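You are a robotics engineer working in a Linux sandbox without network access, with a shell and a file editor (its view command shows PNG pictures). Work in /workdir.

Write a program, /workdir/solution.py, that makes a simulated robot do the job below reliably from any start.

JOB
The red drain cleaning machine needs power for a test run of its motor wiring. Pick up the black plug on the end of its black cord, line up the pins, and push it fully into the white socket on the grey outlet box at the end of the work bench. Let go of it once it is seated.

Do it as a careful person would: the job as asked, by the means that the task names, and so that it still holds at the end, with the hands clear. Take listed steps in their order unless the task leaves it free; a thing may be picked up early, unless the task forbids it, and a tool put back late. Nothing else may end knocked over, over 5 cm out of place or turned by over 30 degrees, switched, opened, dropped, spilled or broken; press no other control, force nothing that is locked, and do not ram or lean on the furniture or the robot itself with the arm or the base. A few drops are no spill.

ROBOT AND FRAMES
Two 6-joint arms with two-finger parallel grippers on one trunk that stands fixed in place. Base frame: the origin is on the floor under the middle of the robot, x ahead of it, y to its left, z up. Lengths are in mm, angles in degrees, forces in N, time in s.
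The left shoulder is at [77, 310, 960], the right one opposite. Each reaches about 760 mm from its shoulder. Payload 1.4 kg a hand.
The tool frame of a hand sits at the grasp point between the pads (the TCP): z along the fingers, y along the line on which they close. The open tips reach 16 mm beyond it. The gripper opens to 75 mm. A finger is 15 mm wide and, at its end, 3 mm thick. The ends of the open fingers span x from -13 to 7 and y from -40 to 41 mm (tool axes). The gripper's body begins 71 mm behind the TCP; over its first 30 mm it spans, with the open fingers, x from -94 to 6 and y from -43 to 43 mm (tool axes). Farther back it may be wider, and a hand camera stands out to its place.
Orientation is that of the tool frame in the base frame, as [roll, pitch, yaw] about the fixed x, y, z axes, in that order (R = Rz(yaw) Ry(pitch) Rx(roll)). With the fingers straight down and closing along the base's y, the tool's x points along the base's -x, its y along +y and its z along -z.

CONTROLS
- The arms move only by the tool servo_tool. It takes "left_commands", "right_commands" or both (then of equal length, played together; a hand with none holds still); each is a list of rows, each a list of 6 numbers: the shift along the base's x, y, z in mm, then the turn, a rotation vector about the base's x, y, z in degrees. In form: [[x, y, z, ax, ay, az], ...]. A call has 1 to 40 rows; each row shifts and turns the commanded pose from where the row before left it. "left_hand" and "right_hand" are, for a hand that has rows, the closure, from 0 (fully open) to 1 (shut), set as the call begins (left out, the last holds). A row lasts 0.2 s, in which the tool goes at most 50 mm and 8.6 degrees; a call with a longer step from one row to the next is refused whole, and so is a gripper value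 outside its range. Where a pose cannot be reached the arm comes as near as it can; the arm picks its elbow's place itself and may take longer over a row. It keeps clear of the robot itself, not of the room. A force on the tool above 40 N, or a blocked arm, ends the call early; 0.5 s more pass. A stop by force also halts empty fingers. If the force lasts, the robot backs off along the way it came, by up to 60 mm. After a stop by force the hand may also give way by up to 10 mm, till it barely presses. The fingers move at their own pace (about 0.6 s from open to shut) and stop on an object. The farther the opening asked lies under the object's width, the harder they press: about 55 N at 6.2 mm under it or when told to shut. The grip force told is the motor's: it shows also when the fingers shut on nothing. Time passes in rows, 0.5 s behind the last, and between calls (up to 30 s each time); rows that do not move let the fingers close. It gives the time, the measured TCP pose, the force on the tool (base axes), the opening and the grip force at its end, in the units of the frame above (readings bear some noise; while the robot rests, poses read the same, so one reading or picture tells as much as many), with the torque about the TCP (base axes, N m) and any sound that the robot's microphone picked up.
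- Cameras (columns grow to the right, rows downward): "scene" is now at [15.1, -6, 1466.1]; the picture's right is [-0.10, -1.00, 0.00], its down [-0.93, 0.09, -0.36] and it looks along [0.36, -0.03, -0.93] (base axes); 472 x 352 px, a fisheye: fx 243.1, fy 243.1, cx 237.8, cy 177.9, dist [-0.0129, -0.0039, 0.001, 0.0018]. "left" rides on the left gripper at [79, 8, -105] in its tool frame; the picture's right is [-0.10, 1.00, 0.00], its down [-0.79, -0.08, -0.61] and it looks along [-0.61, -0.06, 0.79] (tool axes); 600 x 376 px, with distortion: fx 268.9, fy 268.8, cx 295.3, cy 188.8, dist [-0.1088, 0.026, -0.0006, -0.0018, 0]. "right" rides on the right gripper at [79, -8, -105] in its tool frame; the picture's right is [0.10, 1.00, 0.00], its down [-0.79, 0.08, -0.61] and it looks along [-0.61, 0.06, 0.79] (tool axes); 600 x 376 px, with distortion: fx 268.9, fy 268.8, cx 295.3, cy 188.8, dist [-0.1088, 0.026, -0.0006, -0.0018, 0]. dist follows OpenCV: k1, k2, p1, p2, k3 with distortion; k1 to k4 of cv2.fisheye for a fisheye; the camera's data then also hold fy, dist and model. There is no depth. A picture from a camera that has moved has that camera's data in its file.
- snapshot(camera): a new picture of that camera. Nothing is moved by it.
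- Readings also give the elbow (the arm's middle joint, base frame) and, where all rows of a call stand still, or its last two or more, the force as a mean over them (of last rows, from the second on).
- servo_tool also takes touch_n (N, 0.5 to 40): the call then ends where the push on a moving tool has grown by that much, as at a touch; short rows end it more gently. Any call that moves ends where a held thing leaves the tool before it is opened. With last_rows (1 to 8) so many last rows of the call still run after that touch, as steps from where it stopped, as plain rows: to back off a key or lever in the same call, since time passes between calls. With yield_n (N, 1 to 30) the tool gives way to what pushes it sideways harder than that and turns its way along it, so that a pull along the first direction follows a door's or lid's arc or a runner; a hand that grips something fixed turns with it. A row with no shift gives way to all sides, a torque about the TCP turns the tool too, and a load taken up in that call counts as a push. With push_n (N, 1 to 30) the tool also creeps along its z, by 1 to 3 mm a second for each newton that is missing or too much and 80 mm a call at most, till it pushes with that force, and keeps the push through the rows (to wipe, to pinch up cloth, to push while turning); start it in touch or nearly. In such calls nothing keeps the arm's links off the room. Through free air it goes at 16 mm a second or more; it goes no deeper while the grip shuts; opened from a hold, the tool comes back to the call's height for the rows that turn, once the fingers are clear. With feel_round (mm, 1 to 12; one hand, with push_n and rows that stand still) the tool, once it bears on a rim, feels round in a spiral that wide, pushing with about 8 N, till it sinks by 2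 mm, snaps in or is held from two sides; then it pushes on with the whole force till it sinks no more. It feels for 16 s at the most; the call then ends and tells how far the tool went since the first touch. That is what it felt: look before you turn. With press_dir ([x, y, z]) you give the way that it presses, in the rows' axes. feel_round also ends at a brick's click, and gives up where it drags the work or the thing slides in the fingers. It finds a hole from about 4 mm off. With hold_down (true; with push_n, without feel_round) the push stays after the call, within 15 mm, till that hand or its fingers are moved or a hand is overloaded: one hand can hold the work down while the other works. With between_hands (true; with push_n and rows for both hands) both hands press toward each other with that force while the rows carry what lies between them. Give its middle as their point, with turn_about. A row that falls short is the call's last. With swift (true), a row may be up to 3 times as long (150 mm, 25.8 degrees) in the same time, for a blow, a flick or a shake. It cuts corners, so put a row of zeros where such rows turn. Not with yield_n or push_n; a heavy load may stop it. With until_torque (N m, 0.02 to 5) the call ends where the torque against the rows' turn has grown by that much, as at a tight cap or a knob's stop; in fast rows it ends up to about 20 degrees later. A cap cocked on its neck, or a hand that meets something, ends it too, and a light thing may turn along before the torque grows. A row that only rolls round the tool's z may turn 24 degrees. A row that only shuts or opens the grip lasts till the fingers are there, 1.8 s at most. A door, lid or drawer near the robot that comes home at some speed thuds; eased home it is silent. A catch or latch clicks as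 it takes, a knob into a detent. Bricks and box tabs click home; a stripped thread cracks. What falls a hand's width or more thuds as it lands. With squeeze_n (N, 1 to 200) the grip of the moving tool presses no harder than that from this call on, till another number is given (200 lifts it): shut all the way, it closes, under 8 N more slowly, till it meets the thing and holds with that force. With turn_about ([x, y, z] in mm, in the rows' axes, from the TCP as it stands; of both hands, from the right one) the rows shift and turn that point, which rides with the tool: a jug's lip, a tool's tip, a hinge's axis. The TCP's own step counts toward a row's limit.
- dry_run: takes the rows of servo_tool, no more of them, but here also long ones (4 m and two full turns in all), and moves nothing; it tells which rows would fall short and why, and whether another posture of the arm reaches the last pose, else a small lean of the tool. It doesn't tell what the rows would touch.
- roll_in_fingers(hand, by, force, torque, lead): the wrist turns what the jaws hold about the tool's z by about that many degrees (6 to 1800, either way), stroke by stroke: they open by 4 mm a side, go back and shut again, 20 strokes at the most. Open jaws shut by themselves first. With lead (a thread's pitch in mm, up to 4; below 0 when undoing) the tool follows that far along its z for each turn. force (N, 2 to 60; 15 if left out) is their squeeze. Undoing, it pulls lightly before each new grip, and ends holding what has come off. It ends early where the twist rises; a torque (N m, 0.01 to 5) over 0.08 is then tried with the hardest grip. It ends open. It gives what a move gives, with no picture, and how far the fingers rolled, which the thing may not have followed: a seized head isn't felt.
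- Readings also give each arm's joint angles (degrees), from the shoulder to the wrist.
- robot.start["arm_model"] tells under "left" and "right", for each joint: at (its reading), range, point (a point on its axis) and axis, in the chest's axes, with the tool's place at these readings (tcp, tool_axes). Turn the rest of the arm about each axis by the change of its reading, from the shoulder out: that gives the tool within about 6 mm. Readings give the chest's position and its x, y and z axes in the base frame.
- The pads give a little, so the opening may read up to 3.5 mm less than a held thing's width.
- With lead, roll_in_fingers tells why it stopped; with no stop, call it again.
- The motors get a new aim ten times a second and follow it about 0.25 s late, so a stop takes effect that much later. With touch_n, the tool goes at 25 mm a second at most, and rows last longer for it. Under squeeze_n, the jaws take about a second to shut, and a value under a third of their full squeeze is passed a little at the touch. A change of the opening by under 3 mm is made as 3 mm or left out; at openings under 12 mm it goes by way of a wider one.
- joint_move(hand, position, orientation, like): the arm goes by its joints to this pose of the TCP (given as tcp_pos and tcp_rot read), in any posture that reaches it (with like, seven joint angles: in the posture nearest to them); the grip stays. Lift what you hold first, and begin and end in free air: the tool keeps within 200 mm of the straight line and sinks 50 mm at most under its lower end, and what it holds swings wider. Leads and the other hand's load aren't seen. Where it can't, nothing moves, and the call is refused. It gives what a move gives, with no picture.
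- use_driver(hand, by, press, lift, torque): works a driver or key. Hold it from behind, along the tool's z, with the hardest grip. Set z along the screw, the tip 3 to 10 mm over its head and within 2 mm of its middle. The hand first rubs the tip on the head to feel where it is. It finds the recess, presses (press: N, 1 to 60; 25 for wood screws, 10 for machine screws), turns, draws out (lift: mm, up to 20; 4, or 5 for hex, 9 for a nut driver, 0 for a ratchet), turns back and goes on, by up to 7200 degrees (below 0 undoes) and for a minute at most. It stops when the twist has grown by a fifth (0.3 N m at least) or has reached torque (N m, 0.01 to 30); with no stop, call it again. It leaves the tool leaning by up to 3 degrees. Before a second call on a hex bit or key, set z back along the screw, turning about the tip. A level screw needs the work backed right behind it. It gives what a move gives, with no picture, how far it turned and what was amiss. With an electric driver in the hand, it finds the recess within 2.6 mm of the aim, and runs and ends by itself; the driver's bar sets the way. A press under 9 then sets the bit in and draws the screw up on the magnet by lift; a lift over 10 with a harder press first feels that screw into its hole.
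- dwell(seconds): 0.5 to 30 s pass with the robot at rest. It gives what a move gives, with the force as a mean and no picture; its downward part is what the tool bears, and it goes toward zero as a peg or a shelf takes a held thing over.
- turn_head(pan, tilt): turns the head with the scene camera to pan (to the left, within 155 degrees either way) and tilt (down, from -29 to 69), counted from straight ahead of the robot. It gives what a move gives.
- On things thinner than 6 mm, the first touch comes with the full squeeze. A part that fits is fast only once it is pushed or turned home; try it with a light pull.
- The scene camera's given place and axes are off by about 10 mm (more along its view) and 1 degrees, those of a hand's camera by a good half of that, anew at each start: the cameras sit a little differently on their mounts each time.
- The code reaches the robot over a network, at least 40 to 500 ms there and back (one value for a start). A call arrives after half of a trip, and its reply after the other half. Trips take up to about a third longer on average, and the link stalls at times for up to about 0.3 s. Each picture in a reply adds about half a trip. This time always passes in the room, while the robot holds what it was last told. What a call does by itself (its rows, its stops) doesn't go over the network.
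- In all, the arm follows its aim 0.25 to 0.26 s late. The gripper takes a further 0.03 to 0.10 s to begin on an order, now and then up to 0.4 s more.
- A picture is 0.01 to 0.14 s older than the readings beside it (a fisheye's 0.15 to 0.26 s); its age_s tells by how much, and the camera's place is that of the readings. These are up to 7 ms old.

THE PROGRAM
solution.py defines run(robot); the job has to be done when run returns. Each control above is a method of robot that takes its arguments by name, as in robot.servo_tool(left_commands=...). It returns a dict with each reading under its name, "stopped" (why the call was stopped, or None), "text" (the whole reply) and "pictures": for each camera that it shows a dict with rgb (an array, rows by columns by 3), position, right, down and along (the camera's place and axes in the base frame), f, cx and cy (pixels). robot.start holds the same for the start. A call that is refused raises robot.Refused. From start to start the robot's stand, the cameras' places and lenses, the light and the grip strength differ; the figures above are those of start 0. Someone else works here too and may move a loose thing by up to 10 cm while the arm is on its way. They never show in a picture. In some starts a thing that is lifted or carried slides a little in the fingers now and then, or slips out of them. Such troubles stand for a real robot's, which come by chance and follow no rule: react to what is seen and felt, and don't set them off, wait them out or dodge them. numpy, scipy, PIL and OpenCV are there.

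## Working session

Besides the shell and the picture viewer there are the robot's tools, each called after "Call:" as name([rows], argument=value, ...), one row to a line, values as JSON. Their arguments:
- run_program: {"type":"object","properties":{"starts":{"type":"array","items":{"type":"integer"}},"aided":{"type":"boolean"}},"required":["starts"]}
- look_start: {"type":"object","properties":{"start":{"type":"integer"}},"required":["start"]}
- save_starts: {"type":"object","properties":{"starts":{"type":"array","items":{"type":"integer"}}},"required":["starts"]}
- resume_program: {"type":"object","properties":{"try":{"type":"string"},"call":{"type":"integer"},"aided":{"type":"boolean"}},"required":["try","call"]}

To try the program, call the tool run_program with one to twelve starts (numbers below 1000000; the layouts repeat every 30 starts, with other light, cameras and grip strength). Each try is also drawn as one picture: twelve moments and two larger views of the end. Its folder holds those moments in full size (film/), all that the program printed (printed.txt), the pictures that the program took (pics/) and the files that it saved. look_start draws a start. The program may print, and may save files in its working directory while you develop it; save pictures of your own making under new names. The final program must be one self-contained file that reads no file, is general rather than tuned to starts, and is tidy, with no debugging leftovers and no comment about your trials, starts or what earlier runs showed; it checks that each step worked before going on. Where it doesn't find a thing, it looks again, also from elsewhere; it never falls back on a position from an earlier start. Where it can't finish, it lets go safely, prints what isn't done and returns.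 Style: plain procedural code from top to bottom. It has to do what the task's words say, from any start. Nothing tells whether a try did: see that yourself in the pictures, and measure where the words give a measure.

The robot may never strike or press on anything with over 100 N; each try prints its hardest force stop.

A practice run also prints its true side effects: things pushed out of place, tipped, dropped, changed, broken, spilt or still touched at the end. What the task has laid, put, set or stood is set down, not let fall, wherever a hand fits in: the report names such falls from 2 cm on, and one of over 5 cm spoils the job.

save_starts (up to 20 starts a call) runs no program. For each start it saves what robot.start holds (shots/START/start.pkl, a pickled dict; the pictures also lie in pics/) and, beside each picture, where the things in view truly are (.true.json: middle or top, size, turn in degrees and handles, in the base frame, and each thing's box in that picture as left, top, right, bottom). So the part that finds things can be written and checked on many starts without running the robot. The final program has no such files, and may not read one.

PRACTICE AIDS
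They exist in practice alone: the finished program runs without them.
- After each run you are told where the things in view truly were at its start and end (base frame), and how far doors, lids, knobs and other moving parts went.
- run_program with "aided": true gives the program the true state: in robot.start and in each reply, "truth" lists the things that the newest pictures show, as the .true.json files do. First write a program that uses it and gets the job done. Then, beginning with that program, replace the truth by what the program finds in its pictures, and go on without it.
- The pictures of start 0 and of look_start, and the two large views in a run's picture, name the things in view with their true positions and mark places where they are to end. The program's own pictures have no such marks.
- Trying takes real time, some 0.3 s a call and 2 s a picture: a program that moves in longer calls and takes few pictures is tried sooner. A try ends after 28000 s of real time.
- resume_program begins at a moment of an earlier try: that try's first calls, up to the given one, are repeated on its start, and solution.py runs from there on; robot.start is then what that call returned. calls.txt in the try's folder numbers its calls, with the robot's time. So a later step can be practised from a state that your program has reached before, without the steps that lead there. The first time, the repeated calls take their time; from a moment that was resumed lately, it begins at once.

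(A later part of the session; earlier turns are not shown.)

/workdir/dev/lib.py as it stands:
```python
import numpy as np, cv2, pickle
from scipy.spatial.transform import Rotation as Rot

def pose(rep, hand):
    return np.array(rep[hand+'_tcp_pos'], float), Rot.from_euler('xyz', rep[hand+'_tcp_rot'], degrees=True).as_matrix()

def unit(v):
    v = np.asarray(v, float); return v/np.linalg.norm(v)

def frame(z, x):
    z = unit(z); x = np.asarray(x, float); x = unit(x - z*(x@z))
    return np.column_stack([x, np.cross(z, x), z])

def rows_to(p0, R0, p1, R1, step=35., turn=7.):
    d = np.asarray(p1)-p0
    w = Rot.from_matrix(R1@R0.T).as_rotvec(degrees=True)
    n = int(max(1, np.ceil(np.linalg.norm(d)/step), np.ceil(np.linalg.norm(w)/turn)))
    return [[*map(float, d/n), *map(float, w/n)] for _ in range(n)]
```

View /workdir/runs/004_start3/film.png

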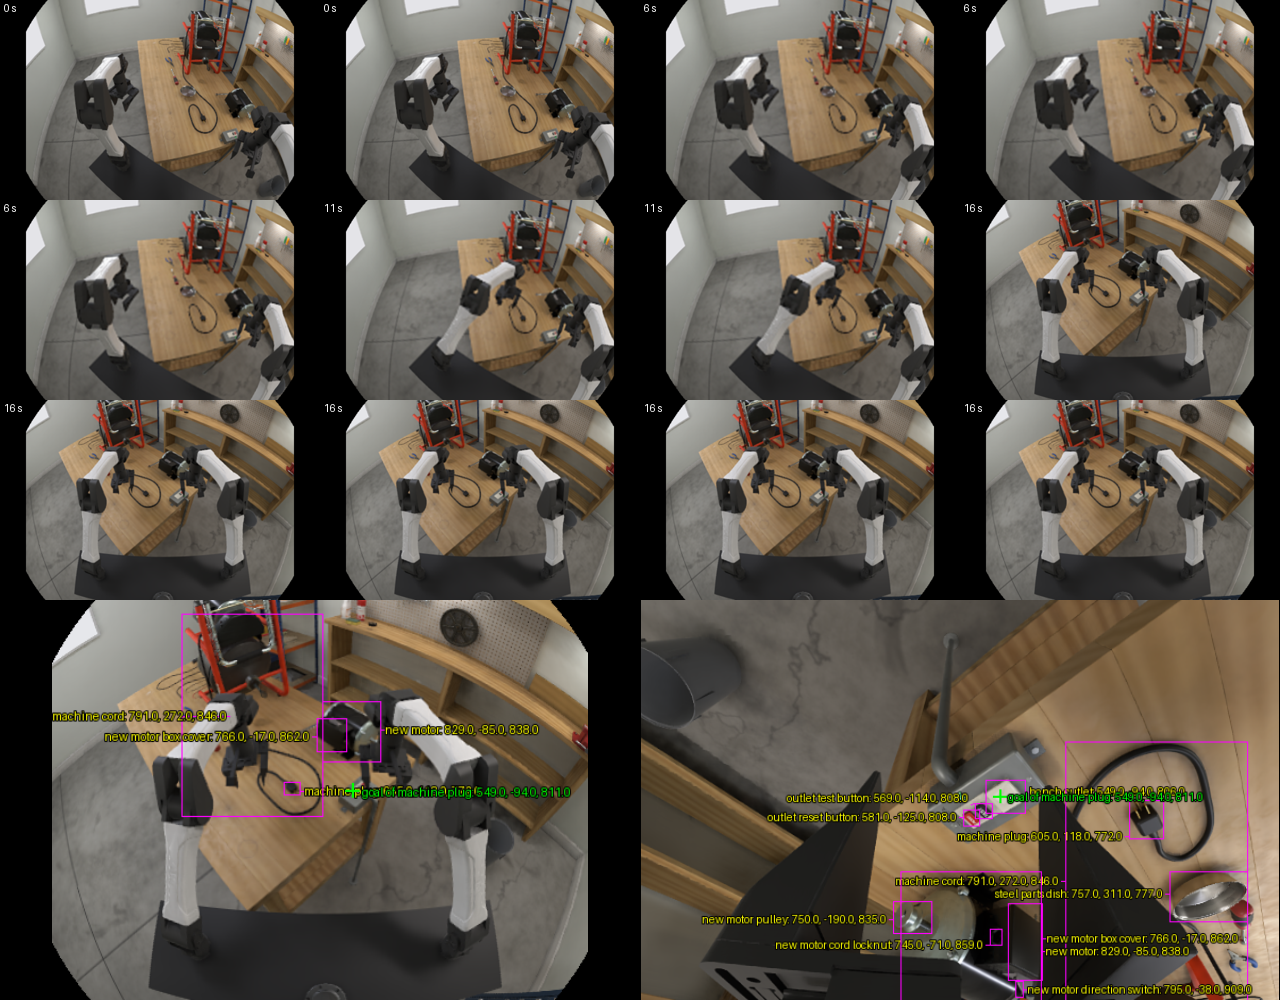

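```bash
cd /workdir; cat > dev/kin.py <<'EOF'
class Arm:
    """Forward and closed-form inverse kinematics from robot.start['arm_model']."""
    def __init__(self, start, hand):
        m = start['arm_model'][hand]
        use = [0, 1, 3, 4, 5, 6]
        self.at = np.array(m['at'])[use]
        self.lim = np.array(m['range'])[use]
        C = np.array(start['chest axes']).T; c = np.array(start['chest position'])
        self.pt = np.array(m['point'])[use]@C.T + c
        self.ax = np.array([unit(a) for a in np.array(m['axis'])[use]@C.T])
        self.tcp = C@np.array(m['tcp']) + c
        self.R = Rot.from_matrix(C@np.array(m['tool_axes']).T).as_matrix()
    def fk(self, q, links=False):
        R = np.eye(3); t = np.zeros(3); pts = []; axs = []
        for i in range(6):
            pts.append(R@self.pt[i]+t); axs.append(R@self.ax[i])
            Ri = Rot.from_rotvec(self.ax[i]*np.radians(q[i]-self.at[i])).as_matrix()
            t = R@(self.pt[i]-Ri@self.pt[i]) + t; R = R@Ri
        if links: return R@self.tcp+t, R@self.R, np.array(pts), np.array(axs)
        return R@self.tcp+t, R@self.R
EOF
cat > /tmp/k.py <<'EOF'
exec(open('dev/lib.py').read()); exec(open('dev/kin.py').read())
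np.set_printoptions(precision=2,suppress=True)
for s in (0,3,7):
  d=pickle.load(open(f'shots/{s}/start.pkl','rb'))
  for h in ('left','right'):
    a=Arm(d,h)
    p,R,pts,axs=a.fk([0,0,90,0,90,0],True)
    print(h,p);print(R);print(np.hstack([pts,axs]))
d=pickle.load(open(f'shots/3/start.pkl','rb'))
a=Arm(d,'right');p,R=a.fk([24.2, 41.8, 49.4, 87.6, 90.3, 24.3]);print(p,Rot.from_matrix(R).as_euler('xyz',degrees=True))
EOF
python3 /tmp/k.py
```

```text
left [ 564.9   299.94 1239.93]
[[-0. -0.  1.]
 [ 0.  1.  0.]
 [-1.  0. -0.]]
[[  59.64  299.91  919.      0.      0.     -1.  ]
 [  79.64  299.86  959.9    -0.      1.      0.  ]
 [  79.67  299.86 1223.89   -0.      1.     -0.  ]
 [ 324.6   299.96 1283.93   -0.      1.     -0.  ]
 [ 398.64  299.97 1323.48    0.      0.      1.  ]
 [ 433.9   299.95 1283.96   -1.     -0.      0.  ]]
right [ 565.1  -299.99 1239.96]
[[-0. -0.  1.]
 [-0.  1.  0.]
 [-1. -0. -0.]]
[[  59.76 -300.09  919.      0.      0.      1.  ]
 [  79.79 -300.09  959.9    -0.      1.      0.  ]
 [  79.7  -300.06 1223.92   -0.      1.      0.  ]
 [ 324.76 -300.01 1283.92   -0.      1.      0.  ]
 [ 398.81 -300.04 1323.39    0.     -0.     -1.  ]
 [ 434.06 -299.97 1283.94    1.      0.     -0.  ]]
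left [ 565.19  299.99 1240.07]
[[ 0. -0.  1.]
 [ 0.  1.  0.]
 [-1.  0.  0.]]
[[  59.94  299.91  919.2     0.      0.     -1.  ]
 [  79.91  299.92  960.1    -0.      1.      0.  ]
 [  79.94  299.84 1224.13   -0.      1.     -0.  ]
 [ 324.97  299.92 1284.07   -0.      1.     -0.  ]
 [ 398.93  299.91 1323.56   -0.     -0.      1.  ]
 [ 434.27  299.99 1284.03   -1.     -0.      0.  ]]
right [ 565.3  -299.95 1240.24]
[[ 0. -0.  1.]
 [ 0.  1.  0.]
 [-1.  0.  0.]]
[[  60.06 -300.09  919.2     0.      0.      1.  ]
 [  80.02 -300.07  960.1    -0.      1.      0.  ]
 [  80.   -300.09 1224.14   -0.      1.      0.  ]
 [ 324.98 -300.   1284.11   -0.      1.      0.  ]
 [ 398.99 -300.   1323.67    0.     -0.     -1.  ]
 [ 434.31 -299.95 1284.15    1.      0.      0.  ]]
left [ 565.17  300.07 1239.89]
[[-0. -0.  1.]
 [-0.  1.  0.]
 [-1. -0. -0.]]
[[  59.84  300.01  919.1     0.      0.     -1.  ]
 [  79.81  300.    960.     -0.      1.      0.  ]
 [  79.86  300.04 1224.02   -0.      1.     -0.  ]
 [ 324.87  300.07 1283.93   -0.      1.     -0.  ]
 [ 398.82  300.05 1323.41    0.      0.      1.  ]
 [ 434.17  300.05 1283.91   -1.     -0.      0.  ]]
right [ 565.25 -299.86 1239.93]
[[ 0. -0.  1.]
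 [-0.  1.  0.]
 [-1. -0.  0.]]
[[  59.96 -299.99  919.1     0.      0.      1.  ]
 [  80.02 -299.96  960.     -0.      1.      0.  ]
 [  79.95 -299.89 1223.97   -0.      1.      0.  ]
 [ 324.97 -299.92 1283.99   -0.      1.      0.  ]
 [ 398.96 -299.88 1323.48    0.      0.     -1.  ]
 [ 434.28 -299.93 1283.92    1.      0.      0.  ]]
[ 424.36 -117.38  970.58] [179.78   1.22 179.91]
```

```bash
cd /workdir; cat > dev/kin.py <<'EOF'
LIM = np.array([[-148, 173], [-88, 118], [2, 175], [-88, 88], [2, 178], [-118, 118]], float)
SIDE = {'left': -1., 'right': 1.}
def ik(hand, p, R):
    """closed form; returns q (6), margin (deg; negative if not reachable), link points"""
    s = SIDE[hand]
    x, z = R[:, 0], R[:, 2]
    W = np.asarray(p, float) - 44.*x - 166.3*z
    b = np.array([60., -300.*s, 960.])
    phi = np.arctan2(W[1]-b[1], W[0]-b[0])
    u = np.array([np.cos(phi), np.sin(phi), 0]); n = np.array([-u[1], u[0], 0])
    l = unit(z-(z@n)*n)
    q6 = 90 - s*np.degrees(np.arcsin(np.clip(z@n, -1, 1)))
    x0 = np.cross(n, l)
    q7 = s*np.degrees(np.arctan2(np.cross(x0, x)@z, x0@x))
    J5 = W-74*l
    r, h = (J5-b)@u-20, J5[2]-b[2]
    d = np.hypot(r, h); L1, L2 = 264., np.hypot(245, 60); off = np.degrees(np.arctan2(60, 245))
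    c = (d*d-L1*L1-L2*L2)/(2*L1*L2)
    e = np.arccos(np.clip(c, -1, 1))
    q2 = np.degrees(np.arctan2(r, h)-np.arctan2(L2*np.sin(e), L1+L2*np.cos(e)))
    q4 = np.degrees(e)+off
    q5 = (np.degrees(np.arctan2(l@u, l[2]))-q2-q4+180) % 360-180
    q = np.array([s*np.degrees(phi), q2, q4, q5, q6, q7])
    m = min((q-LIM[:, 0]).min(), (LIM[:, 1]-q).min(), (L1+L2-d)*0.5)
    E = b+u*(20+L1*np.sin(np.radians(q2)))+[0, 0, L1*np.cos(np.radians(q2))]
    return q, m, (E, J5, W, L1+L2-d)
EOF
cat > /tmp/k.py <<'EOF'
exec(open('dev/lib.py').read()); exec(open('dev/kin.py').read())
np.set_printoptions(precision=1,suppress=True)
d=pickle.load(open(f'shots/0/start.pkl','rb'))
for h in ('left','right'):
    print(ik(h,*pose(d,h)), d[h+'_joint angles'])
def camera_pose(hand,eye,target,roll):
    pass
# viewing poses
for L,(P,O) in enumerate([((641,82,772),(585,-129,806)),((535,117,772),(479,-94,806)),((570,82,772),(514,-129,806)),((605,118,772),(549,-94,806))]):
    P=np.array(P,float);O=np.array(O,float)
    pins=unit([-1,-1,0]); dn=np.array([0,0,-1.])
    print('layout',L)
    for h in ('left','right'):
      for sx in (1,-1):
        # grasp, theta = angle between tool z and pins; sx: pins toward +x or -x
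        out=[]
        for th in range(30,140,10):
            t=np.radians(th)
            z=np.cos(t)*pins+np.sin(t)*dn; x=sx*(np.sin(t)*pins-np.cos(t)*dn)
            out.append(ik(h,P-pins*10,frame(z,x))[1])
        print(h,'grasp sx',sx,np.array(out).round())
    for h in ('left','right'):
      for az in (-45,135,45,-135):
       for sx in (1,-1):
        out=[]
        a=np.array([np.cos(np.radians(az)),np.sin(np.radians(az)),0])
        for th in range(0,120,10):
            t=np.radians(th)
            z=np.cos(t)*dn+np.sin(t)*a; x=sx*(np.sin(t)*dn-np.cos(t)*a)
            out.append(ik(h,O+[0,0,20],frame(z,x))[1])
        if max(out)>0: print(h,'insert az',az,'sx',sx,np.array(out).round())
EOF
python3 /tmp/k.py
```

```text
(array([-30.9,   4.7,  96. ,  79.1,  90.6, -30.8]), np.float64(8.91758755900571), (array([  95.6,  321.3, 1223.1]), array([ 311.7,  450.5, 1236.6]), array([ 312. ,  450.6, 1162.6]), np.float64(127.38638020857604))) [-30.8, 4.7, 0.0, 96.0, 79.1, 90.6, -30.7]
(array([30.3, 14.3, 84.1, 81.3, 90.3, 30.1]), np.float64(6.7422954789599885), (array([ 133.5, -257. , 1215.8]), array([ 350.3, -130.3, 1239.6]), array([ 350.7, -130.1, 1165.6]), np.float64(94.11252884180425))) [30.3, 14.3, 0.0, 84.1, 81.3, 90.3, 30.1]
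layout 0
left grasp sx 1 [-117. -107.  -97.  -86.  -76.  -65.  -55.  -46.  -37.  -29.  -21.]
left grasp sx -1 [-101.  -89.  -77.  -65.  -55.  -45.  -37.  -29.  -23.  -18.  -15.]
right grasp sx 1 [-201. -190. -177. -162. -145. -127. -107.  -86.  -66.  -45.  -26.]
right grasp sx -1 [-177. -161. -144. -125. -105.  -85.  -64.  -49.  -49.  -50.  -51.]
left insert az -45 sx 1 [-97. -76. -55. -34. -14.   5.  21.  34.  42.  27.  13.   2.]
right insert az -45 sx 1 [-24. -14.  -5.   4.  12.  20.  27.  21.  13.   8. -23. -33.]
right insert az -45 sx -1 [ -4.   4.  10.  11.  12.  11.   9.   3. -15. -62. -20. -19.]
right insert az 45 sx 1 [-33. -14.   5.  23.  42.  59.  59.  48.  27.   6. -12. -26.]
layout 1
left grasp sx 1 [-64. -53. -42. -31. -20. -10.   0.  10.  18.  26.  33.]
left grasp sx -1 [-46. -34. -21. -10.   0.   4.   8.  11.  13.  15.  16.]
right grasp sx 1 [-171. -160. -147. -132. -115.  -96.  -76.  -55.  -34.  -13.    7.]
right grasp sx -1 [-146. -131. -113.  -94.  -74.  -58.  -58.  -58.  -58.  -58.  -58.]
left insert az -45 sx 1 [-46. -26.  -5.  17.  37.  57.  63.  43.  24.   6.  -9. -22.]
right insert az -45 sx 1 [ 21.  28.  34.  38.  41.  38.  28.  18.   8. -62. -76. -71.]
right insert az -45 sx -1 [ 14.  18.  21.  24.  26.  29.  28.  18.   8. -59. -62. -49.]
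right insert az 135 sx 1 [ 14.  11.   6.   1. -10. -26. -35. -45. -57. -70. -82. -92.]
right insert az 135 sx -1 [ 21.  13.   4. -12. -16. -22. -31. -39. -50. -62. -74. -86.]
right insert az 45 sx 1 [  8.  27.  47.  67.  64.  54.  45.  31.   8. -13. -32. -46.]
right insert az -135 sx -1 [  8. -10. -27. -43. -56. -68. -78. -85. -91. -94. -94. -92.]
layout 2
left grasp sx 1 [-82. -72. -61. -51. -41. -31. -22. -13.  -5.   2.   8.]
left grasp sx -1 [-66. -53. -42. -31. -21. -12.  -5.   2.   7.  10.  12.]
right grasp sx 1 [-173. -162. -149. -134. -117.  -98.  -78.  -57.  -36.  -16.    4.]
right grasp sx -1 [-148. -133. -116.  -97.  -77.  -56.  -53.  -53.  -53.  -53.  -54.]
left insert az -45 sx 1 [-71. -50. -29.  -8.  13.  32.  48.  51.  33.  16.   1. -11.]
right insert az -45 sx 1 [ 10.  19.  27.  35.  41.  40.  29.  19.   9.   2. -53. -60.]
right insert az -45 sx -1 [  9.  12.  14.  16.  18.  19.  19.  17.   7. -62. -46. -47.]
right insert az 135 sx 1 [  9.   5.   1. -13. -22. -29. -38. -48. -59. -70. -81. -91.]
right insert az 135 sx -1 [ 10.  -0.  -9. -19. -28. -38. -47. -55. -63. -68. -74. -85.]
right insert az 45 sx 1 [ -0.  18.  38.  57.  70.  60.  52.  36.  14.  -7. -26. -41.]
layout 3
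left grasp sx 1 [-98. -88. -77. -66. -55. -44. -33. -23. -14.  -5.   3.]
left grasp sx -1 [-81. -68. -56. -44. -33. -23. -13.  -5.   1.   7.  10.]
right grasp sx 1 [-198. -187. -174. -159. -142. -123. -103.  -82.  -61.  -40.  -21.]
right grasp sx -1 [-173. -158. -140. -122. -102.  -81.  -60.  -54.  -54.  -54.  -55.]
left insert az -45 sx 1 [-72. -52. -31.  -9.  11.  30.  46.  52.  34.  17.   2. -10.]
right insert az -45 sx 1 [-12.  -3.   4.  11.  17.  23.  27.  19.   9.   2. -40. -40.]
right insert az -45 sx -1 [  5.  11.  16.  18.  19.  20.  20.  18.   9. -62. -21. -31.]
right insert az 135 sx 1 [  5.  -4. -11. -21. -31. -41. -52. -62. -71. -78. -83. -91.]
right insert az 45 sx 1 [-23.  -4.  16.  35.  55.  68.  62.  42.  21.   1. -17. -31.]
```

```bash
cd /workdir; cat > dev/e2.py <<'EOF'
def run(robot):
    rep = robot.start
    th = {t['name']: t for t in rep['truth']}
    P = np.array(th['machine plug']['centre']); O = np.array(th['bench outlet']['centre'])
    def go(hand, p, R, **kw):
        nonlocal rep
        p0, R0 = pose(rep, hand)
        rows = rows_to(p0, R0, p, R)+[[0]*6]*2
        rep = robot.servo_tool(**{hand+'_commands': rows}, **kw)
        p1, R1 = pose(rep, hand)
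        print('GO', hand, np.round(p), 'margin', round(ik(hand, p, R)[1]), 'err', np.round(p1-p, 1), np.round(Rot.from_matrix(R1@R.T).as_rotvec(degrees=True), 1), rep['stopped'], rep[hand+'_wrist_force'])
    def tilt(az, t, sx=1):
        a = np.array([np.cos(np.radians(az)), np.sin(np.radians(az)), 0]); t = np.radians(t); dn = np.array([0, 0, -1.])
        return frame(np.cos(t)*dn+np.sin(t)*a, sx*(np.sin(t)*dn-np.cos(t)*a))
    go('left', [300, 400, 1000], tilt(0, 10))
    go('right', O+[-40, -20, 100], tilt(30, 20))
    robot.snapshot(camera='right')
    go('right', O+[0, 0, 35], tilt(45, 10))
    robot.snapshot(camera='right')
    go('right', O+[20, 20, 25], tilt(45, 15))
    robot.snapshot(camera='right')
    go('right', O+[0, 0, 120], tilt(45, 30))
    go('right', P+[-50, -50, 120], tilt(45, 40))
    robot.snapshot(camera='right')
    go('right', P+[-10, -10, 50], tilt(45, 42))
    robot.snapshot(camera='right')
    go('right', P+[-50, -50, 150], tilt(45, 40))
    go('right', [350, -250, 1000], tilt(0, 10))
    go('left', P+[-50, 30, 120], tilt(-20, 20))
    robot.snapshot(camera='left')
    go('left', P+[0, 0, 45], tilt(-45, 20))
    robot.snapshot(camera='left')
    go('left', P+[0, 0, 40], tilt(-45, 35))
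    robot.snapshot(camera='left')
    go('left', P+[-20, 0, 40], tilt(0, 10)@Rot.from_euler('z', -40, degrees=True).as_matrix())
    robot.snapshot(camera='left')
    go('left', P+[-50, 30, 150], tilt(-20, 20))
    robot.turn_head(pan=0, tilt=55)
    robot.snapshot(camera='scene')
EOF
cat dev/lib.py dev/kin.py dev/e2.py > solution.py
```

```text
(no output)
```

Call:
run_program(starts=[1], aided=true)

```text
start 1: the program ran to its end; ended at 34 s after 25 calls; force stops 0; side effects: none; picture: runs/005_start1/film.png
truly, at the start (base frame, mm): machine plug middle [535.0, 117.0, 772.0], turned 135.0 degrees; bench outlet middle [479.0, -94.0, 806.0], turned -135.0 degrees; outlet test button middle [499.0, -114.0, 808.0], slid to -0.0 (shut 0.0, open 2.0); outlet reset button middle [510.0, -125.0, 808.0], slid to -0.0 (shut 0.0, open 2.0); new motor box cover middle [695.0, -17.0, 862.0], turned -135.0 degrees
truly, at the end (base frame, mm): machine plug middle [535.0, 116.0, 772.0], turned 134.0 degrees; bench outlet middle [479.0, -94.0, 806.0], turned -135.0 degrees; machine cord middle [720.0, 271.0, 846.0]; new motor box cover middle [695.0, -17.0, 862.0], turned -135.0 degrees; outlet test button middle [499.0, -114.0, 808.0], slid to -0.0 (shut 0.0, open 2.0); outlet reset button middle [510.0, -125.0, 808.0], slid to -0.0 (shut 0.0, open 2.0); steel parts dish middle [686.0, 311.0, 777.0], turned -135.0 degrees; new motor hose barb middle [730.0, 8.0, 801.0], turned to -0.0 degrees (shut 0.0, open 3.0); new motor pulley middle [679.0, -191.0, 835.0], turned to 0.0 degrees (shut 0.0, open 360.0); new motor middle [758.0, -86.0, 838.0], turned -135.0 degrees; spanner middle [866.0, 46.0, 764.0], turned -51.0 degrees
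truly, parts that move: outlet test button slides from 0 (shut) to 2 (open) mm: -0 at the start, -0 to -0 on the way, -0 at the end; outlet reset button slides from 0 (shut) to 2 (open) mm: -0 at the start, -0 to -0 on the way, -0 at the end; new motor pulley turns from 0 (shut) to 360 (open) degrees: 0 at the start, 0 to 0 on the way, 0 at the end; new motor direction switch turns from -24 (shut) to 24 (open) degrees: -0 at the start, -0 to -0 on the way, -0 at the end; new motor hose barb turns from 0 (shut) to 3 (open) degrees: -0 at the start, -0 to -0 on the way, -0 at the end
GO left [ 300  400 1000] margin 16 err [-2.8 -1.8 -0.5] [0.4 0.6 0.2] None [-2.2, -1.8, -1.1]
GO right [ 439. -114.  906.] margin 43 err [-0.2 -1.1  4.8] [-0.  -0.4 -0.4] None [-0.9, 0.2, 1.4]
GO right [479. -94. 841.] margin 25 err [ 1.4 -1.9 -2.4] [ 0.  -0.1 -0.2] None [-8.0, -3.4, -0.2]
GO right [499. -74. 831.] margin 24 err [ 0.3 -0.1  2. ] [-0.1  0.3  0.3] None [-5.8, -3.6, 0.1]
GO right [479. -94. 926.] margin 49 err [-1.3  2.  -8.2] [-0.3  0.9  0.1] None [4.1, 1.9, 0.5]
GO right [485.  67. 892.] margin 36 err [-1.4 -3.1  5.9] [ 0.1 -0.5  0.4] None [-4.4, -3.5, -0.6]
GO right [525. 107. 822.] margin 20 err [-1.9  0.7  1.7] [ 0.  -0.1 -0.1] None [-5.4, -5.0, 1.1]
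GO right [485.  67. 922.] margin 30 err [ 3.1  5.5 -8.7] [ 0.2 -0.1 -0.3] None [4.1, 4.1, 0.4]
GO right [ 350 -250 1000] margin 17 err [-0.4  0.8  3.3] [-0.   0.2 -0. ] None [0.2, 0.7, -0.7]
GO left [485. 147. 892.] margin 43 err [2.7 1.2 5.2] [-0.6 -0.5 -0.1] None [-2.3, 2.0, 0.3]
GO left [535. 117. 817.] margin 27 err [-0.2  3.6 -1.4] [ 0.3 -0.3  0.6] None [-5.2, 1.5, -0.1]
GO left [535. 117. 812.] margin 56 err [-2.5 -1.5 -9.2] [ 1.1  1.2 -0.8] None [5.4, -2.0, -0.1]
GO left [515. 117. 812.] margin 27 err [ 2.  -4.5  9. ] [ 0.5 -1.5 -0.4] None [-6.1, 1.7, 0.0]
GO left [485. 147. 922.] margin 37 err [ 2.4  3.2 -8.8] [0.9 0.3 1.3] None [4.5, -0.7, -0.2]
```

```bash
cd /workdir; cat > dev/sheet.py <<'EOF'
import sys,cv2,numpy as np,glob
# usage: sheet.py out cols scale files...
out,cols,sc=sys.argv[1],int(sys.argv[2]),float(sys.argv[3])
ims=[]
for f in sys.argv[4:]:
    im=cv2.imread(f); c=np.zeros((376,600,3),np.uint8)
    if im.shape[0]>376 or im.shape[1]>600: im=cv2.resize(im,None,fx=min(376/im.shape[0],600/im.shape[1]),fy=min(376/im.shape[0],600/im.shape[1]))
    c[:im.shape[0],:im.shape[1]]=im
    c=cv2.resize(c,None,fx=sc,fy=sc,interpolation=cv2.INTER_CUBIC)
    cv2.putText(c,'/'.join(f.split('/')[-3::2]),(4,16),0,0.5,(0,255,255),1)
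    ims.append(c)
while len(ims)%cols: ims.append(np.zeros_like(ims[0]))
cv2.imwrite(out,np.vstack([np.hstack(ims[i:i+cols]) for i in range(0,len(ims),cols)]))
EOF
ls runs/005_start1/pics/*.png; python3 dev/sheet.py pics/a.png 3 1 $(ls runs/005_start1/pics/*.png | grep -v 000_ | head -9)
```

```text
runs/005_start1/pics/000_left.png
runs/005_start1/pics/000_right.png
runs/005_start1/pics/000_scene.png
runs/005_start1/pics/003_right.png
runs/005_start1/pics/006_right.png
runs/005_start1/pics/008_right.png
runs/005_start1/pics/012_right.png
runs/005_start1/pics/014_right.png
runs/005_start1/pics/019_left.png
runs/005_start1/pics/021_left.png
runs/005_start1/pics/024_left.png
runs/005_start1/pics/027_left.png
runs/005_start1/pics/030_scene.png
```

View /workdir/pics/a.png

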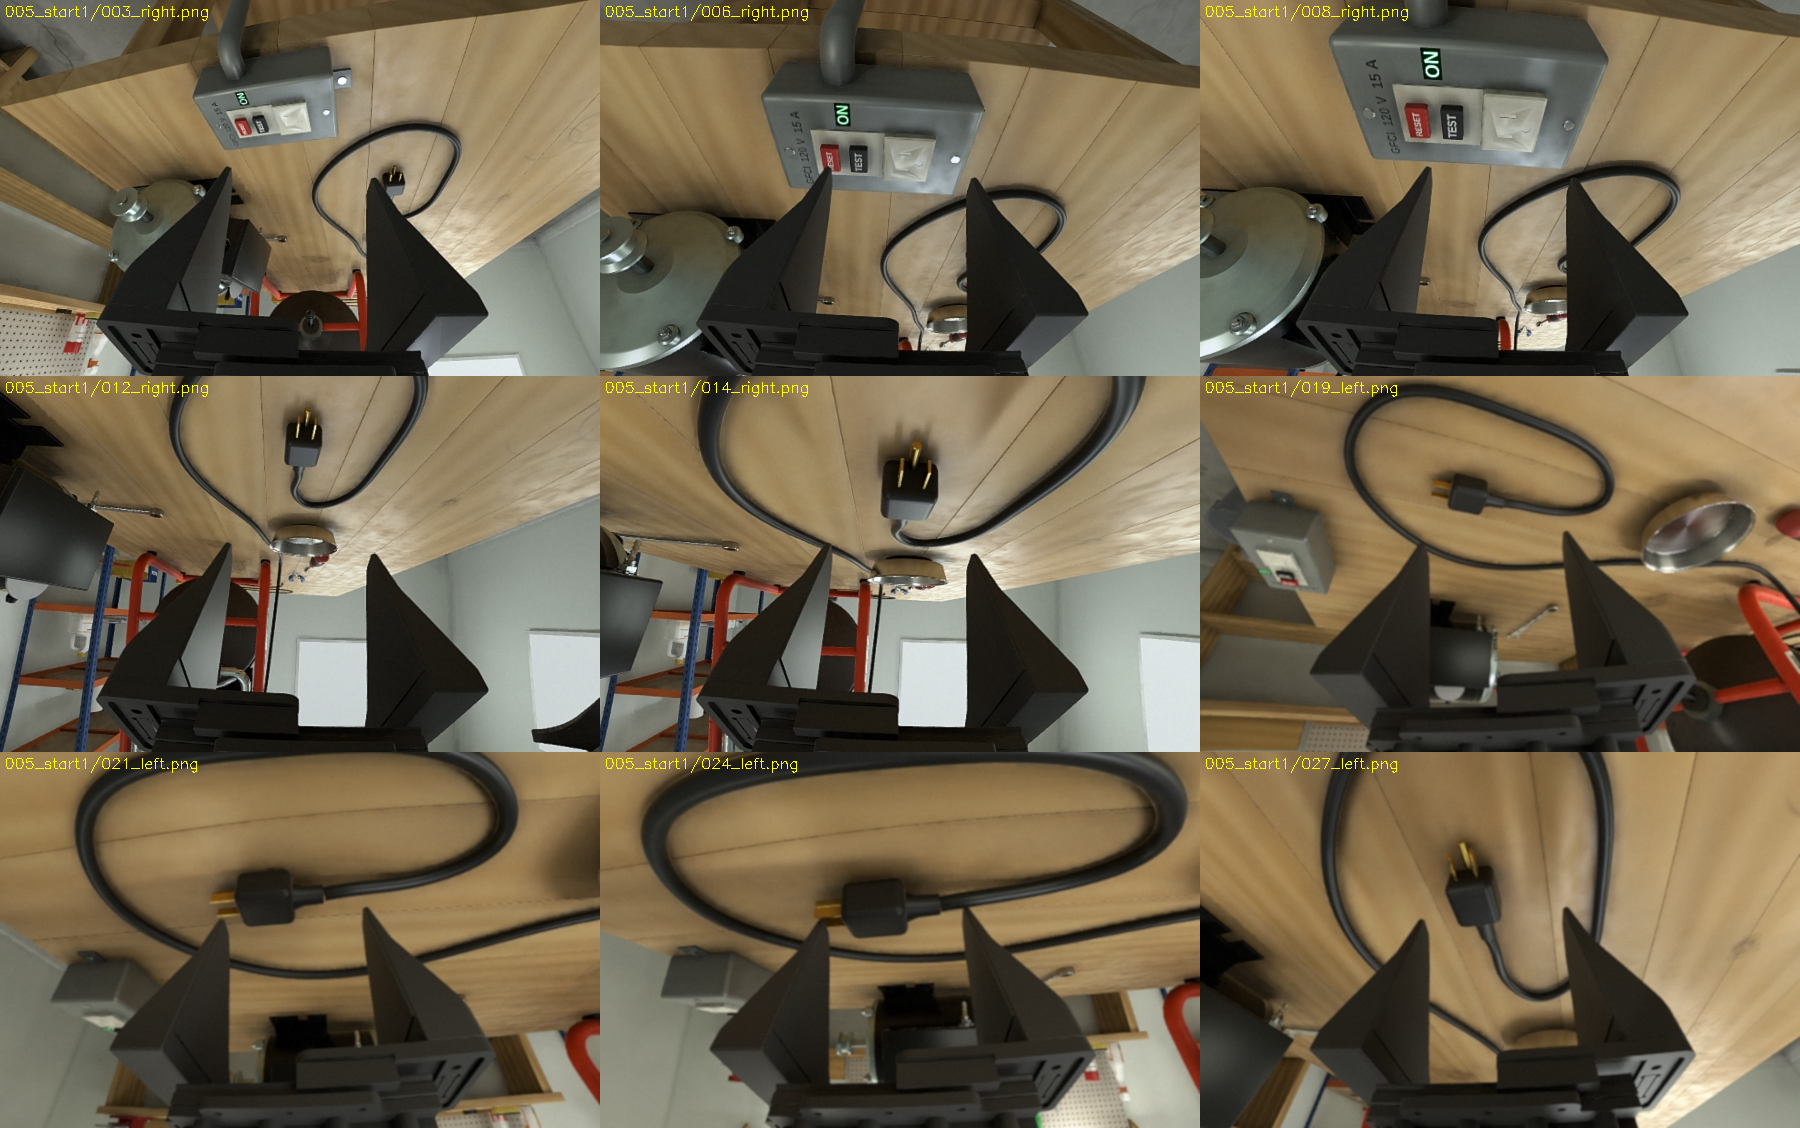

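```bash
cd /workdir; python3 -c "
import cv2,numpy as np
def crop(f,x,y,r=55,s=6,g=False):
    im=cv2.imread('runs/005_start1/pics/'+f)[y-r:y+r,x-r:x+r]
    if g: im=np.clip((im.astype(float)-110)*2.6,0,255).astype(np.uint8)
    else: im=(255*(im/255.)**0.6).astype(np.uint8)
    return cv2.resize(im,None,fx=s*55/r,fy=s*55/r,interpolation=cv2.INTER_CUBIC)
a=np.hstack([crop('008_right.png',315,122,44,g=True),crop('006_right.png',310,160,44,g=True),crop('003_right.png',292,118,33,g=True)])
b=np.hstack([crop('014_right.png',310,110),crop('027_left.png',273,140),crop('021_left.png',268,145,66)])
cv2.imwrite('pics/a.png',np.vstack([a,b]))"
```

```text
(no output)
```

View /workdir/pics/a.png

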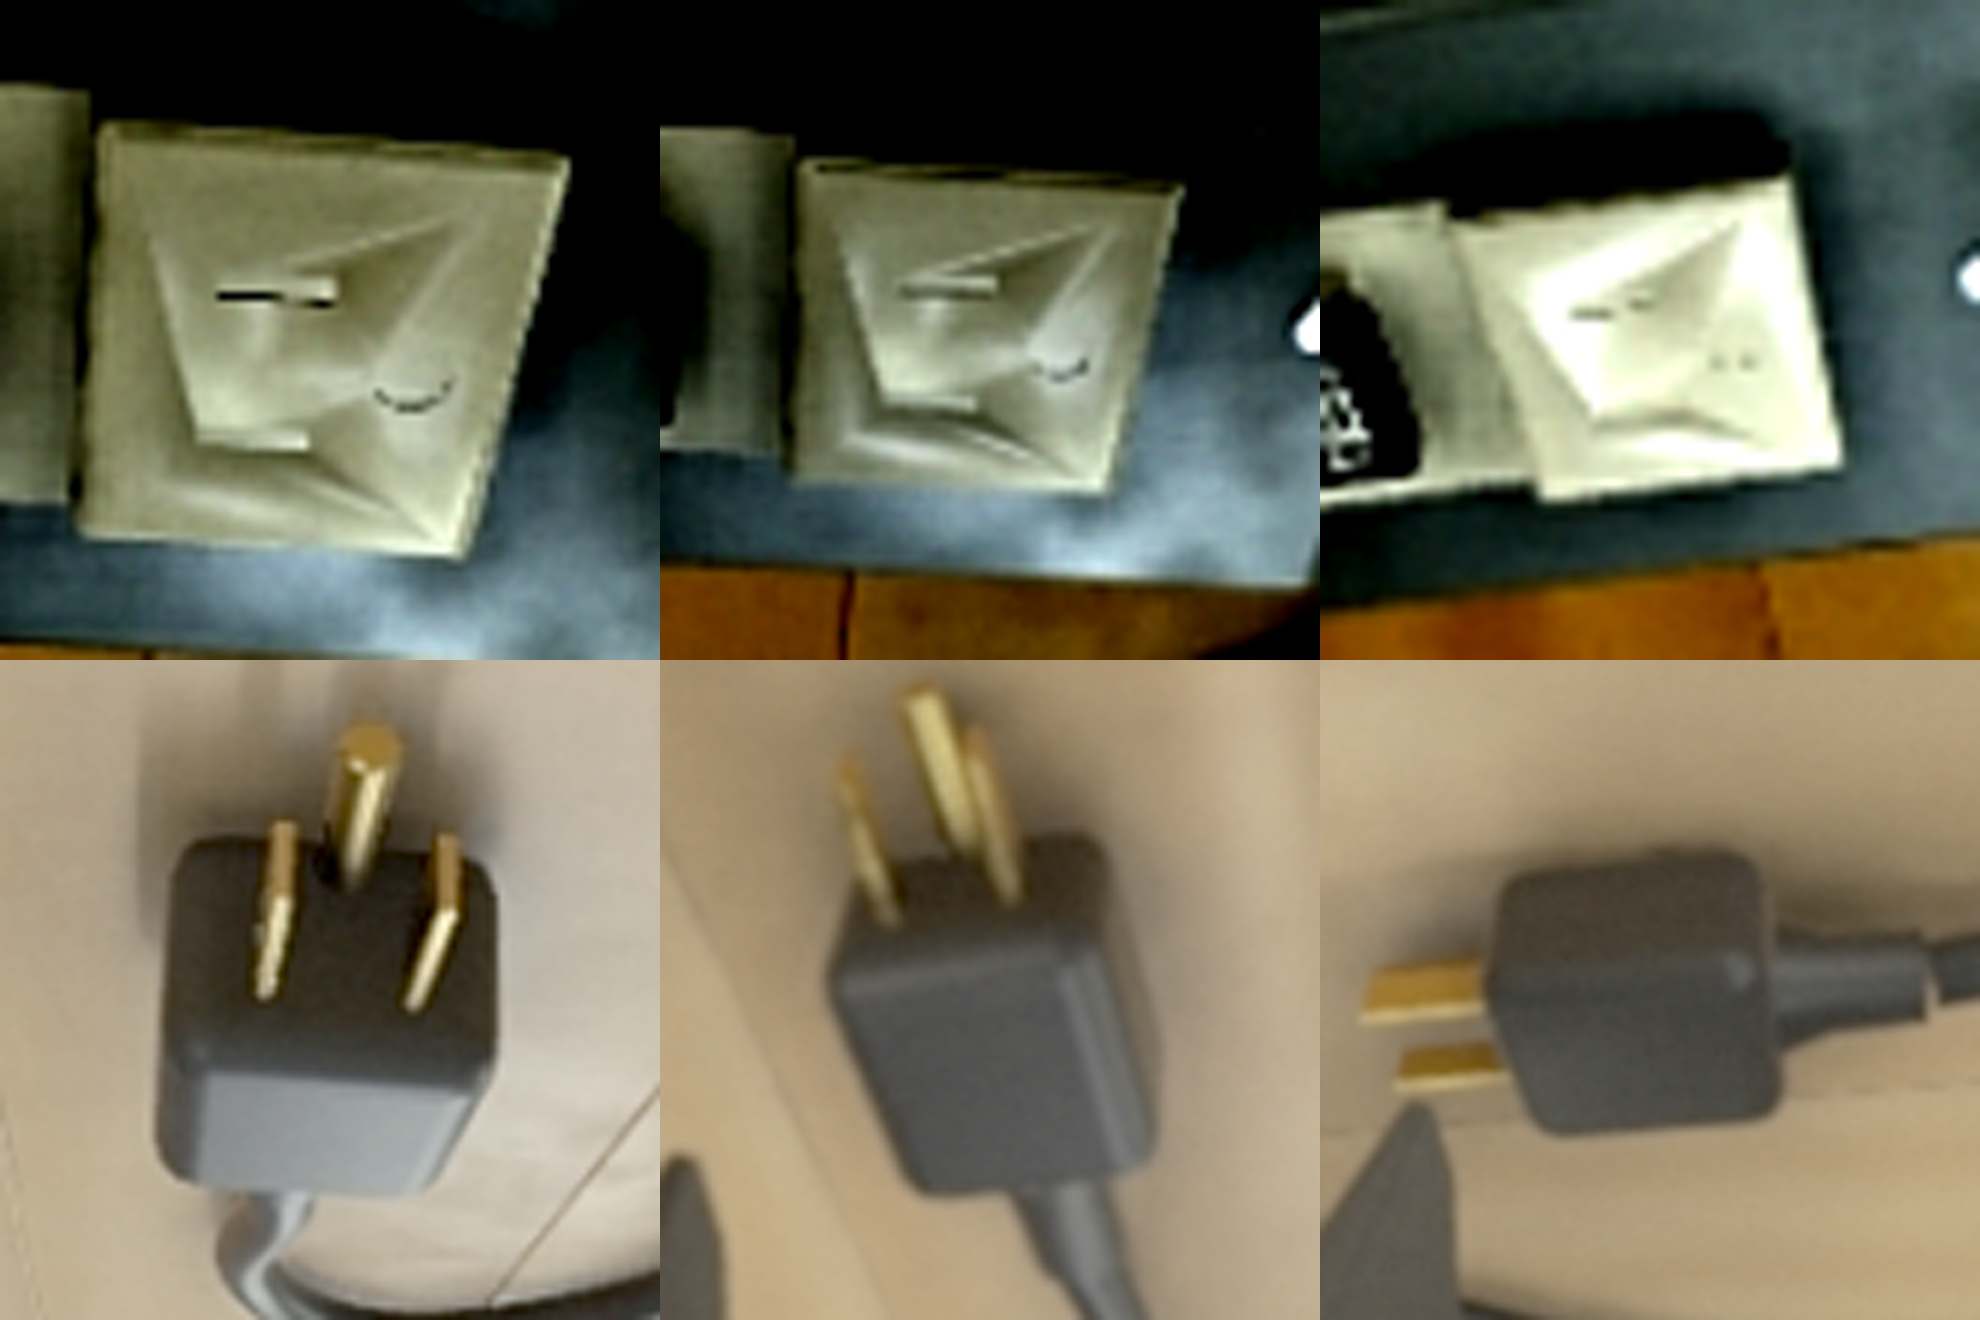

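```bash
cd /workdir; cat >> dev/lib.py <<'EOF'

def tilt(az, t, sx=1):
    a = np.array([np.cos(np.radians(az)), np.sin(np.radians(az)), 0]); t = np.radians(t); dn = np.array([0, 0, -1.])
    return frame(np.cos(t)*dn+np.sin(t)*a, sx*(np.sin(t)*dn-np.cos(t)*a))

def rotv(v):
    return Rot.from_rotvec(np.asarray(v, float), degrees=True).as_matrix()

def rvec(R):
    return Rot.from_matrix(R).as_rotvec(degrees=True)

class Bot:
    def __init__(s, robot):
        s.r = robot; s.rep = robot.start; s.truth = {}
        s.cmd = {h: pose(s.rep, h) for h in ('left', 'right')}
        s.note(s.rep)
    def note(s, rep):
        for t in rep.get('truth', []) or []: s.truth[t['name']] = t
    def snap(s, c):
        rep = s.r.snapshot(camera=c); s.note(rep); return rep['pictures'][c]
    def servo(s, hand, rows, **kw):
        s.rep = s.r.servo_tool(**{hand+'_commands': rows}, **kw); s.note(s.rep); return s.rep
    def go(s, hand, p, R, fix=0, step=35., turn=7., **kw):
        p = np.asarray(p, float)
        p0, R0 = s.cmd[hand]
        s.servo(hand, rows_to(p0, R0, p, R, step, turn)+[[0]*6], **kw)
        s.cmd[hand] = (p, R)
        for k in range(fix):
            if s.rep['stopped']: break
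            p1, R1 = pose(s.rep, hand)
            if np.linalg.norm(p1-p) < 0.6: break
            c = s.cmd[hand]; n = (c[0]+p-p1, R@R1.T@c[1])
            s.servo(hand, rows_to(*c, *n)+[[0]*6]); s.cmd[hand] = n
        p1, R1 = pose(s.rep, hand)
        print('GO', hand, np.round(p), 'margin', round(ik(hand, p, R)[1]), 'err', np.round(p1-p, 1), np.round(rvec(R1@R.T), 1), s.rep['stopped'], s.rep[hand+'_wrist_force'], s.rep[hand+'_opening'])
        if s.rep['stopped']: s.cmd[hand] = (p1, R1)
    def grip(s, hand, c, n=5, **kw):
        s.servo(hand, [[0]*6]*n, **{hand+'_hand': c}, **kw)
        print('GRIP', hand, s.rep[hand+'_opening'], s.rep[hand+'_finger_force'], s.rep[hand+'_wrist_force'], s.rep['stopped'])
EOF
cat > dev/e3.py <<'EOF'
def run(robot):
    b = Bot(robot)
    # right gripper seen by the left camera
    def cam_at(hand, eye, look, xdir):
        # tool pose that puts the hand camera at eye, looking at look
        a = unit(np.asarray(look, float)-eye); F = frame(a, xdir)
        R = F@rotv([0, 37.6, 0])
        return np.asarray(eye, float)-R@np.array([79, 0, -105.]), R
    b.go('left', [300, 330, 1050], tilt(0, 30))
    b.go('right', [420, -120, 1000], tilt(0, 30))
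    T = np.array([380, -120, 1070.])
    p, R = cam_at('left', np.array([400, 180, 1090.]), T, [0, 0, -1]); print(ik('left', p, R))
    b.go('left', p, R)
    b.snap('left')
    b.grip('right', 1.0); b.snap('left'); b.snap('right')
    b.grip('right', 0.5); b.snap('right')
    b.grip('right', 0.0); b.snap('right')
    b.go('right', [420, -120, 1000], tilt(0, 30)@rotv([0, 0, 45])); b.snap('left')
    b.go('right', [420, -120, 1000], tilt(0, 30)@rotv([0, 0, 80])); b.snap('left')
    b.go('right', [420, -120, 1000], tilt(0, 30)@rotv([0, 0, -45])); b.snap('left')
    b.go('right', [420, -120, 1000], tilt(0, 30)@rotv([0, 0, -90])); b.snap('left')
    b.grip('right', 1.0); b.snap('left')
    b.go('right', [420, -120, 1000], tilt(60, 70)); b.snap('left'); b.snap('right')
EOF
cat dev/lib.py dev/kin.py dev/e3.py > solution.py
```

```text
(no output)
```

Call:
run_program(starts=[2], aided=true)

```text
start 2: the program ran to its end; ended at 36 s after 24 calls; force stops 0; side effects: none; picture: runs/006_start2/film.png
truly, at the start (base frame, mm): machine plug middle [570.0, 82.0, 772.0], turned 135.0 degrees; bench outlet middle [514.0, -129.0, 806.0], turned -135.0 degrees; outlet test button middle [534.0, -149.0, 808.0], slid to -0.0 (shut 0.0, open 2.0); outlet reset button middle [545.0, -160.0, 808.0], slid to -0.0 (shut 0.0, open 2.0)
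truly, at the end (base frame, mm): machine plug middle [570.0, 82.0, 772.0], turned 135.0 degrees; bench outlet middle [514.0, -129.0, 806.0], turned -135.0 degrees; outlet test button middle [534.0, -149.0, 808.0], slid to -0.0 (shut 0.0, open 2.0); outlet reset button middle [545.0, -160.0, 808.0], slid to -0.0 (shut 0.0, open 2.0); new motor box cover middle [730.0, -52.0, 862.0], turned -135.0 degrees; new motor direction switch middle [759.0, -73.0, 909.0], turned to -0.0 degrees (shut -24.0, open 24.0); new motor pulley middle [715.0, -226.0, 835.0], turned to 0.0 degrees (shut 0.0, open 360.0); new motor middle [794.0, -121.0, 838.0], turned -135.0 degrees
truly, parts that move: outlet test button slides from 0 (shut) to 2 (open) mm: -0 at the start, -0 to -0 on the way, -0 at the end; outlet reset button slides from 0 (shut) to 2 (open) mm: -0 at the start, -0 to -0 on the way, -0 at the end; new motor pulley turns from 0 (shut) to 360 (open) degrees: 0 at the start, 0 to 0 on the way, 0 at the end; new motor direction switch turns from -24 (shut) to 24 (open) degrees: -0 at the start, -0 to -0 on the way, -0 at the end
GO left [ 300.  330. 1050.] margin 24 err [-0.2  0.   0.8] [0.3 0.5 0.3] None [1.2, 0.0, 0.6] 75.0
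GO right [ 420. -120. 1000.] margin 35 err [ 0.  -0.1  2.4] [ 0.3  0.2 -0.2] None [2.2, 0.6, 2.3] 75.0
(array([ 24.69916198,  18.83082452,  66.07088056,  73.08561843,
        45.51152437, -60.0186271 ]), np.float64(14.914381569824172), (array([ 155.58713512,  256.03652386, 1209.86959737]), array([ 372.44843276,  156.29531421, 1291.40406053]), array([ 397.64704623,  144.70569349, 1222.79859012]), np.float64(52.83166277553369)))
GO left [ 391.   49. 1080.] margin 15 err [-0.1  0.2  0.2] [ 0.2 -0.4  0.5] None [-2.4, 1.2, -1.6] 75.0
GRIP right 0.0 43.6 [1.9, 1.1, 1.2] None
GRIP right 38.0 0.0 [1.9, 1.3, 0.6] None
GRIP right 75.0 0.1 [1.2, 1.5, 1.6] None
GO right [ 420. -120. 1000.] margin 38 err [ 0.2  1.  -3.7] [-0.5  0.4  0.5] None [3.3, 2.2, 1.4] 75.0
GO right [ 420. -120. 1000.] margin 15 err [ 0.7  0.7 -3.2] [-0.4  0.5  0.6] None [2.4, 1.7, 0.6] 75.0
GO right [ 420. -120. 1000.] margin 35 err [ 0.3 -0.5  4.1] [ 1.1 -0.4 -0.5] None [0.2, -0.6, 0.9] 75.0
GO right [ 420. -120. 1000.] margin 38 err [ 0.9 -0.8 -3.9] [ 0.   0.5 -0.6] None [0.2, -0.7, -2.0] 75.0
GRIP right 0.0 43.8 [3.2, 2.5, 0.8] None
GO right [ 420. -120. 1000.] margin 43 err [ 0.4  0.9 -2.8] [-0.6  0.4 -0.1] None [2.4, 2.0, 0.0] 0.0
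```

```bash
cd /workdir; python3 dev/sheet.py pics/a.png 3 1 $(ls runs/006_start2/pics/*.png | grep -v 000_ | head -12); python3 -c "
import cv2,numpy as np
im=cv2.imread('pics/a.png');cv2.imwrite('pics/a.png',(255*(im/255.)**0.7).astype(np.uint8))"
```

```text
(no output)
```

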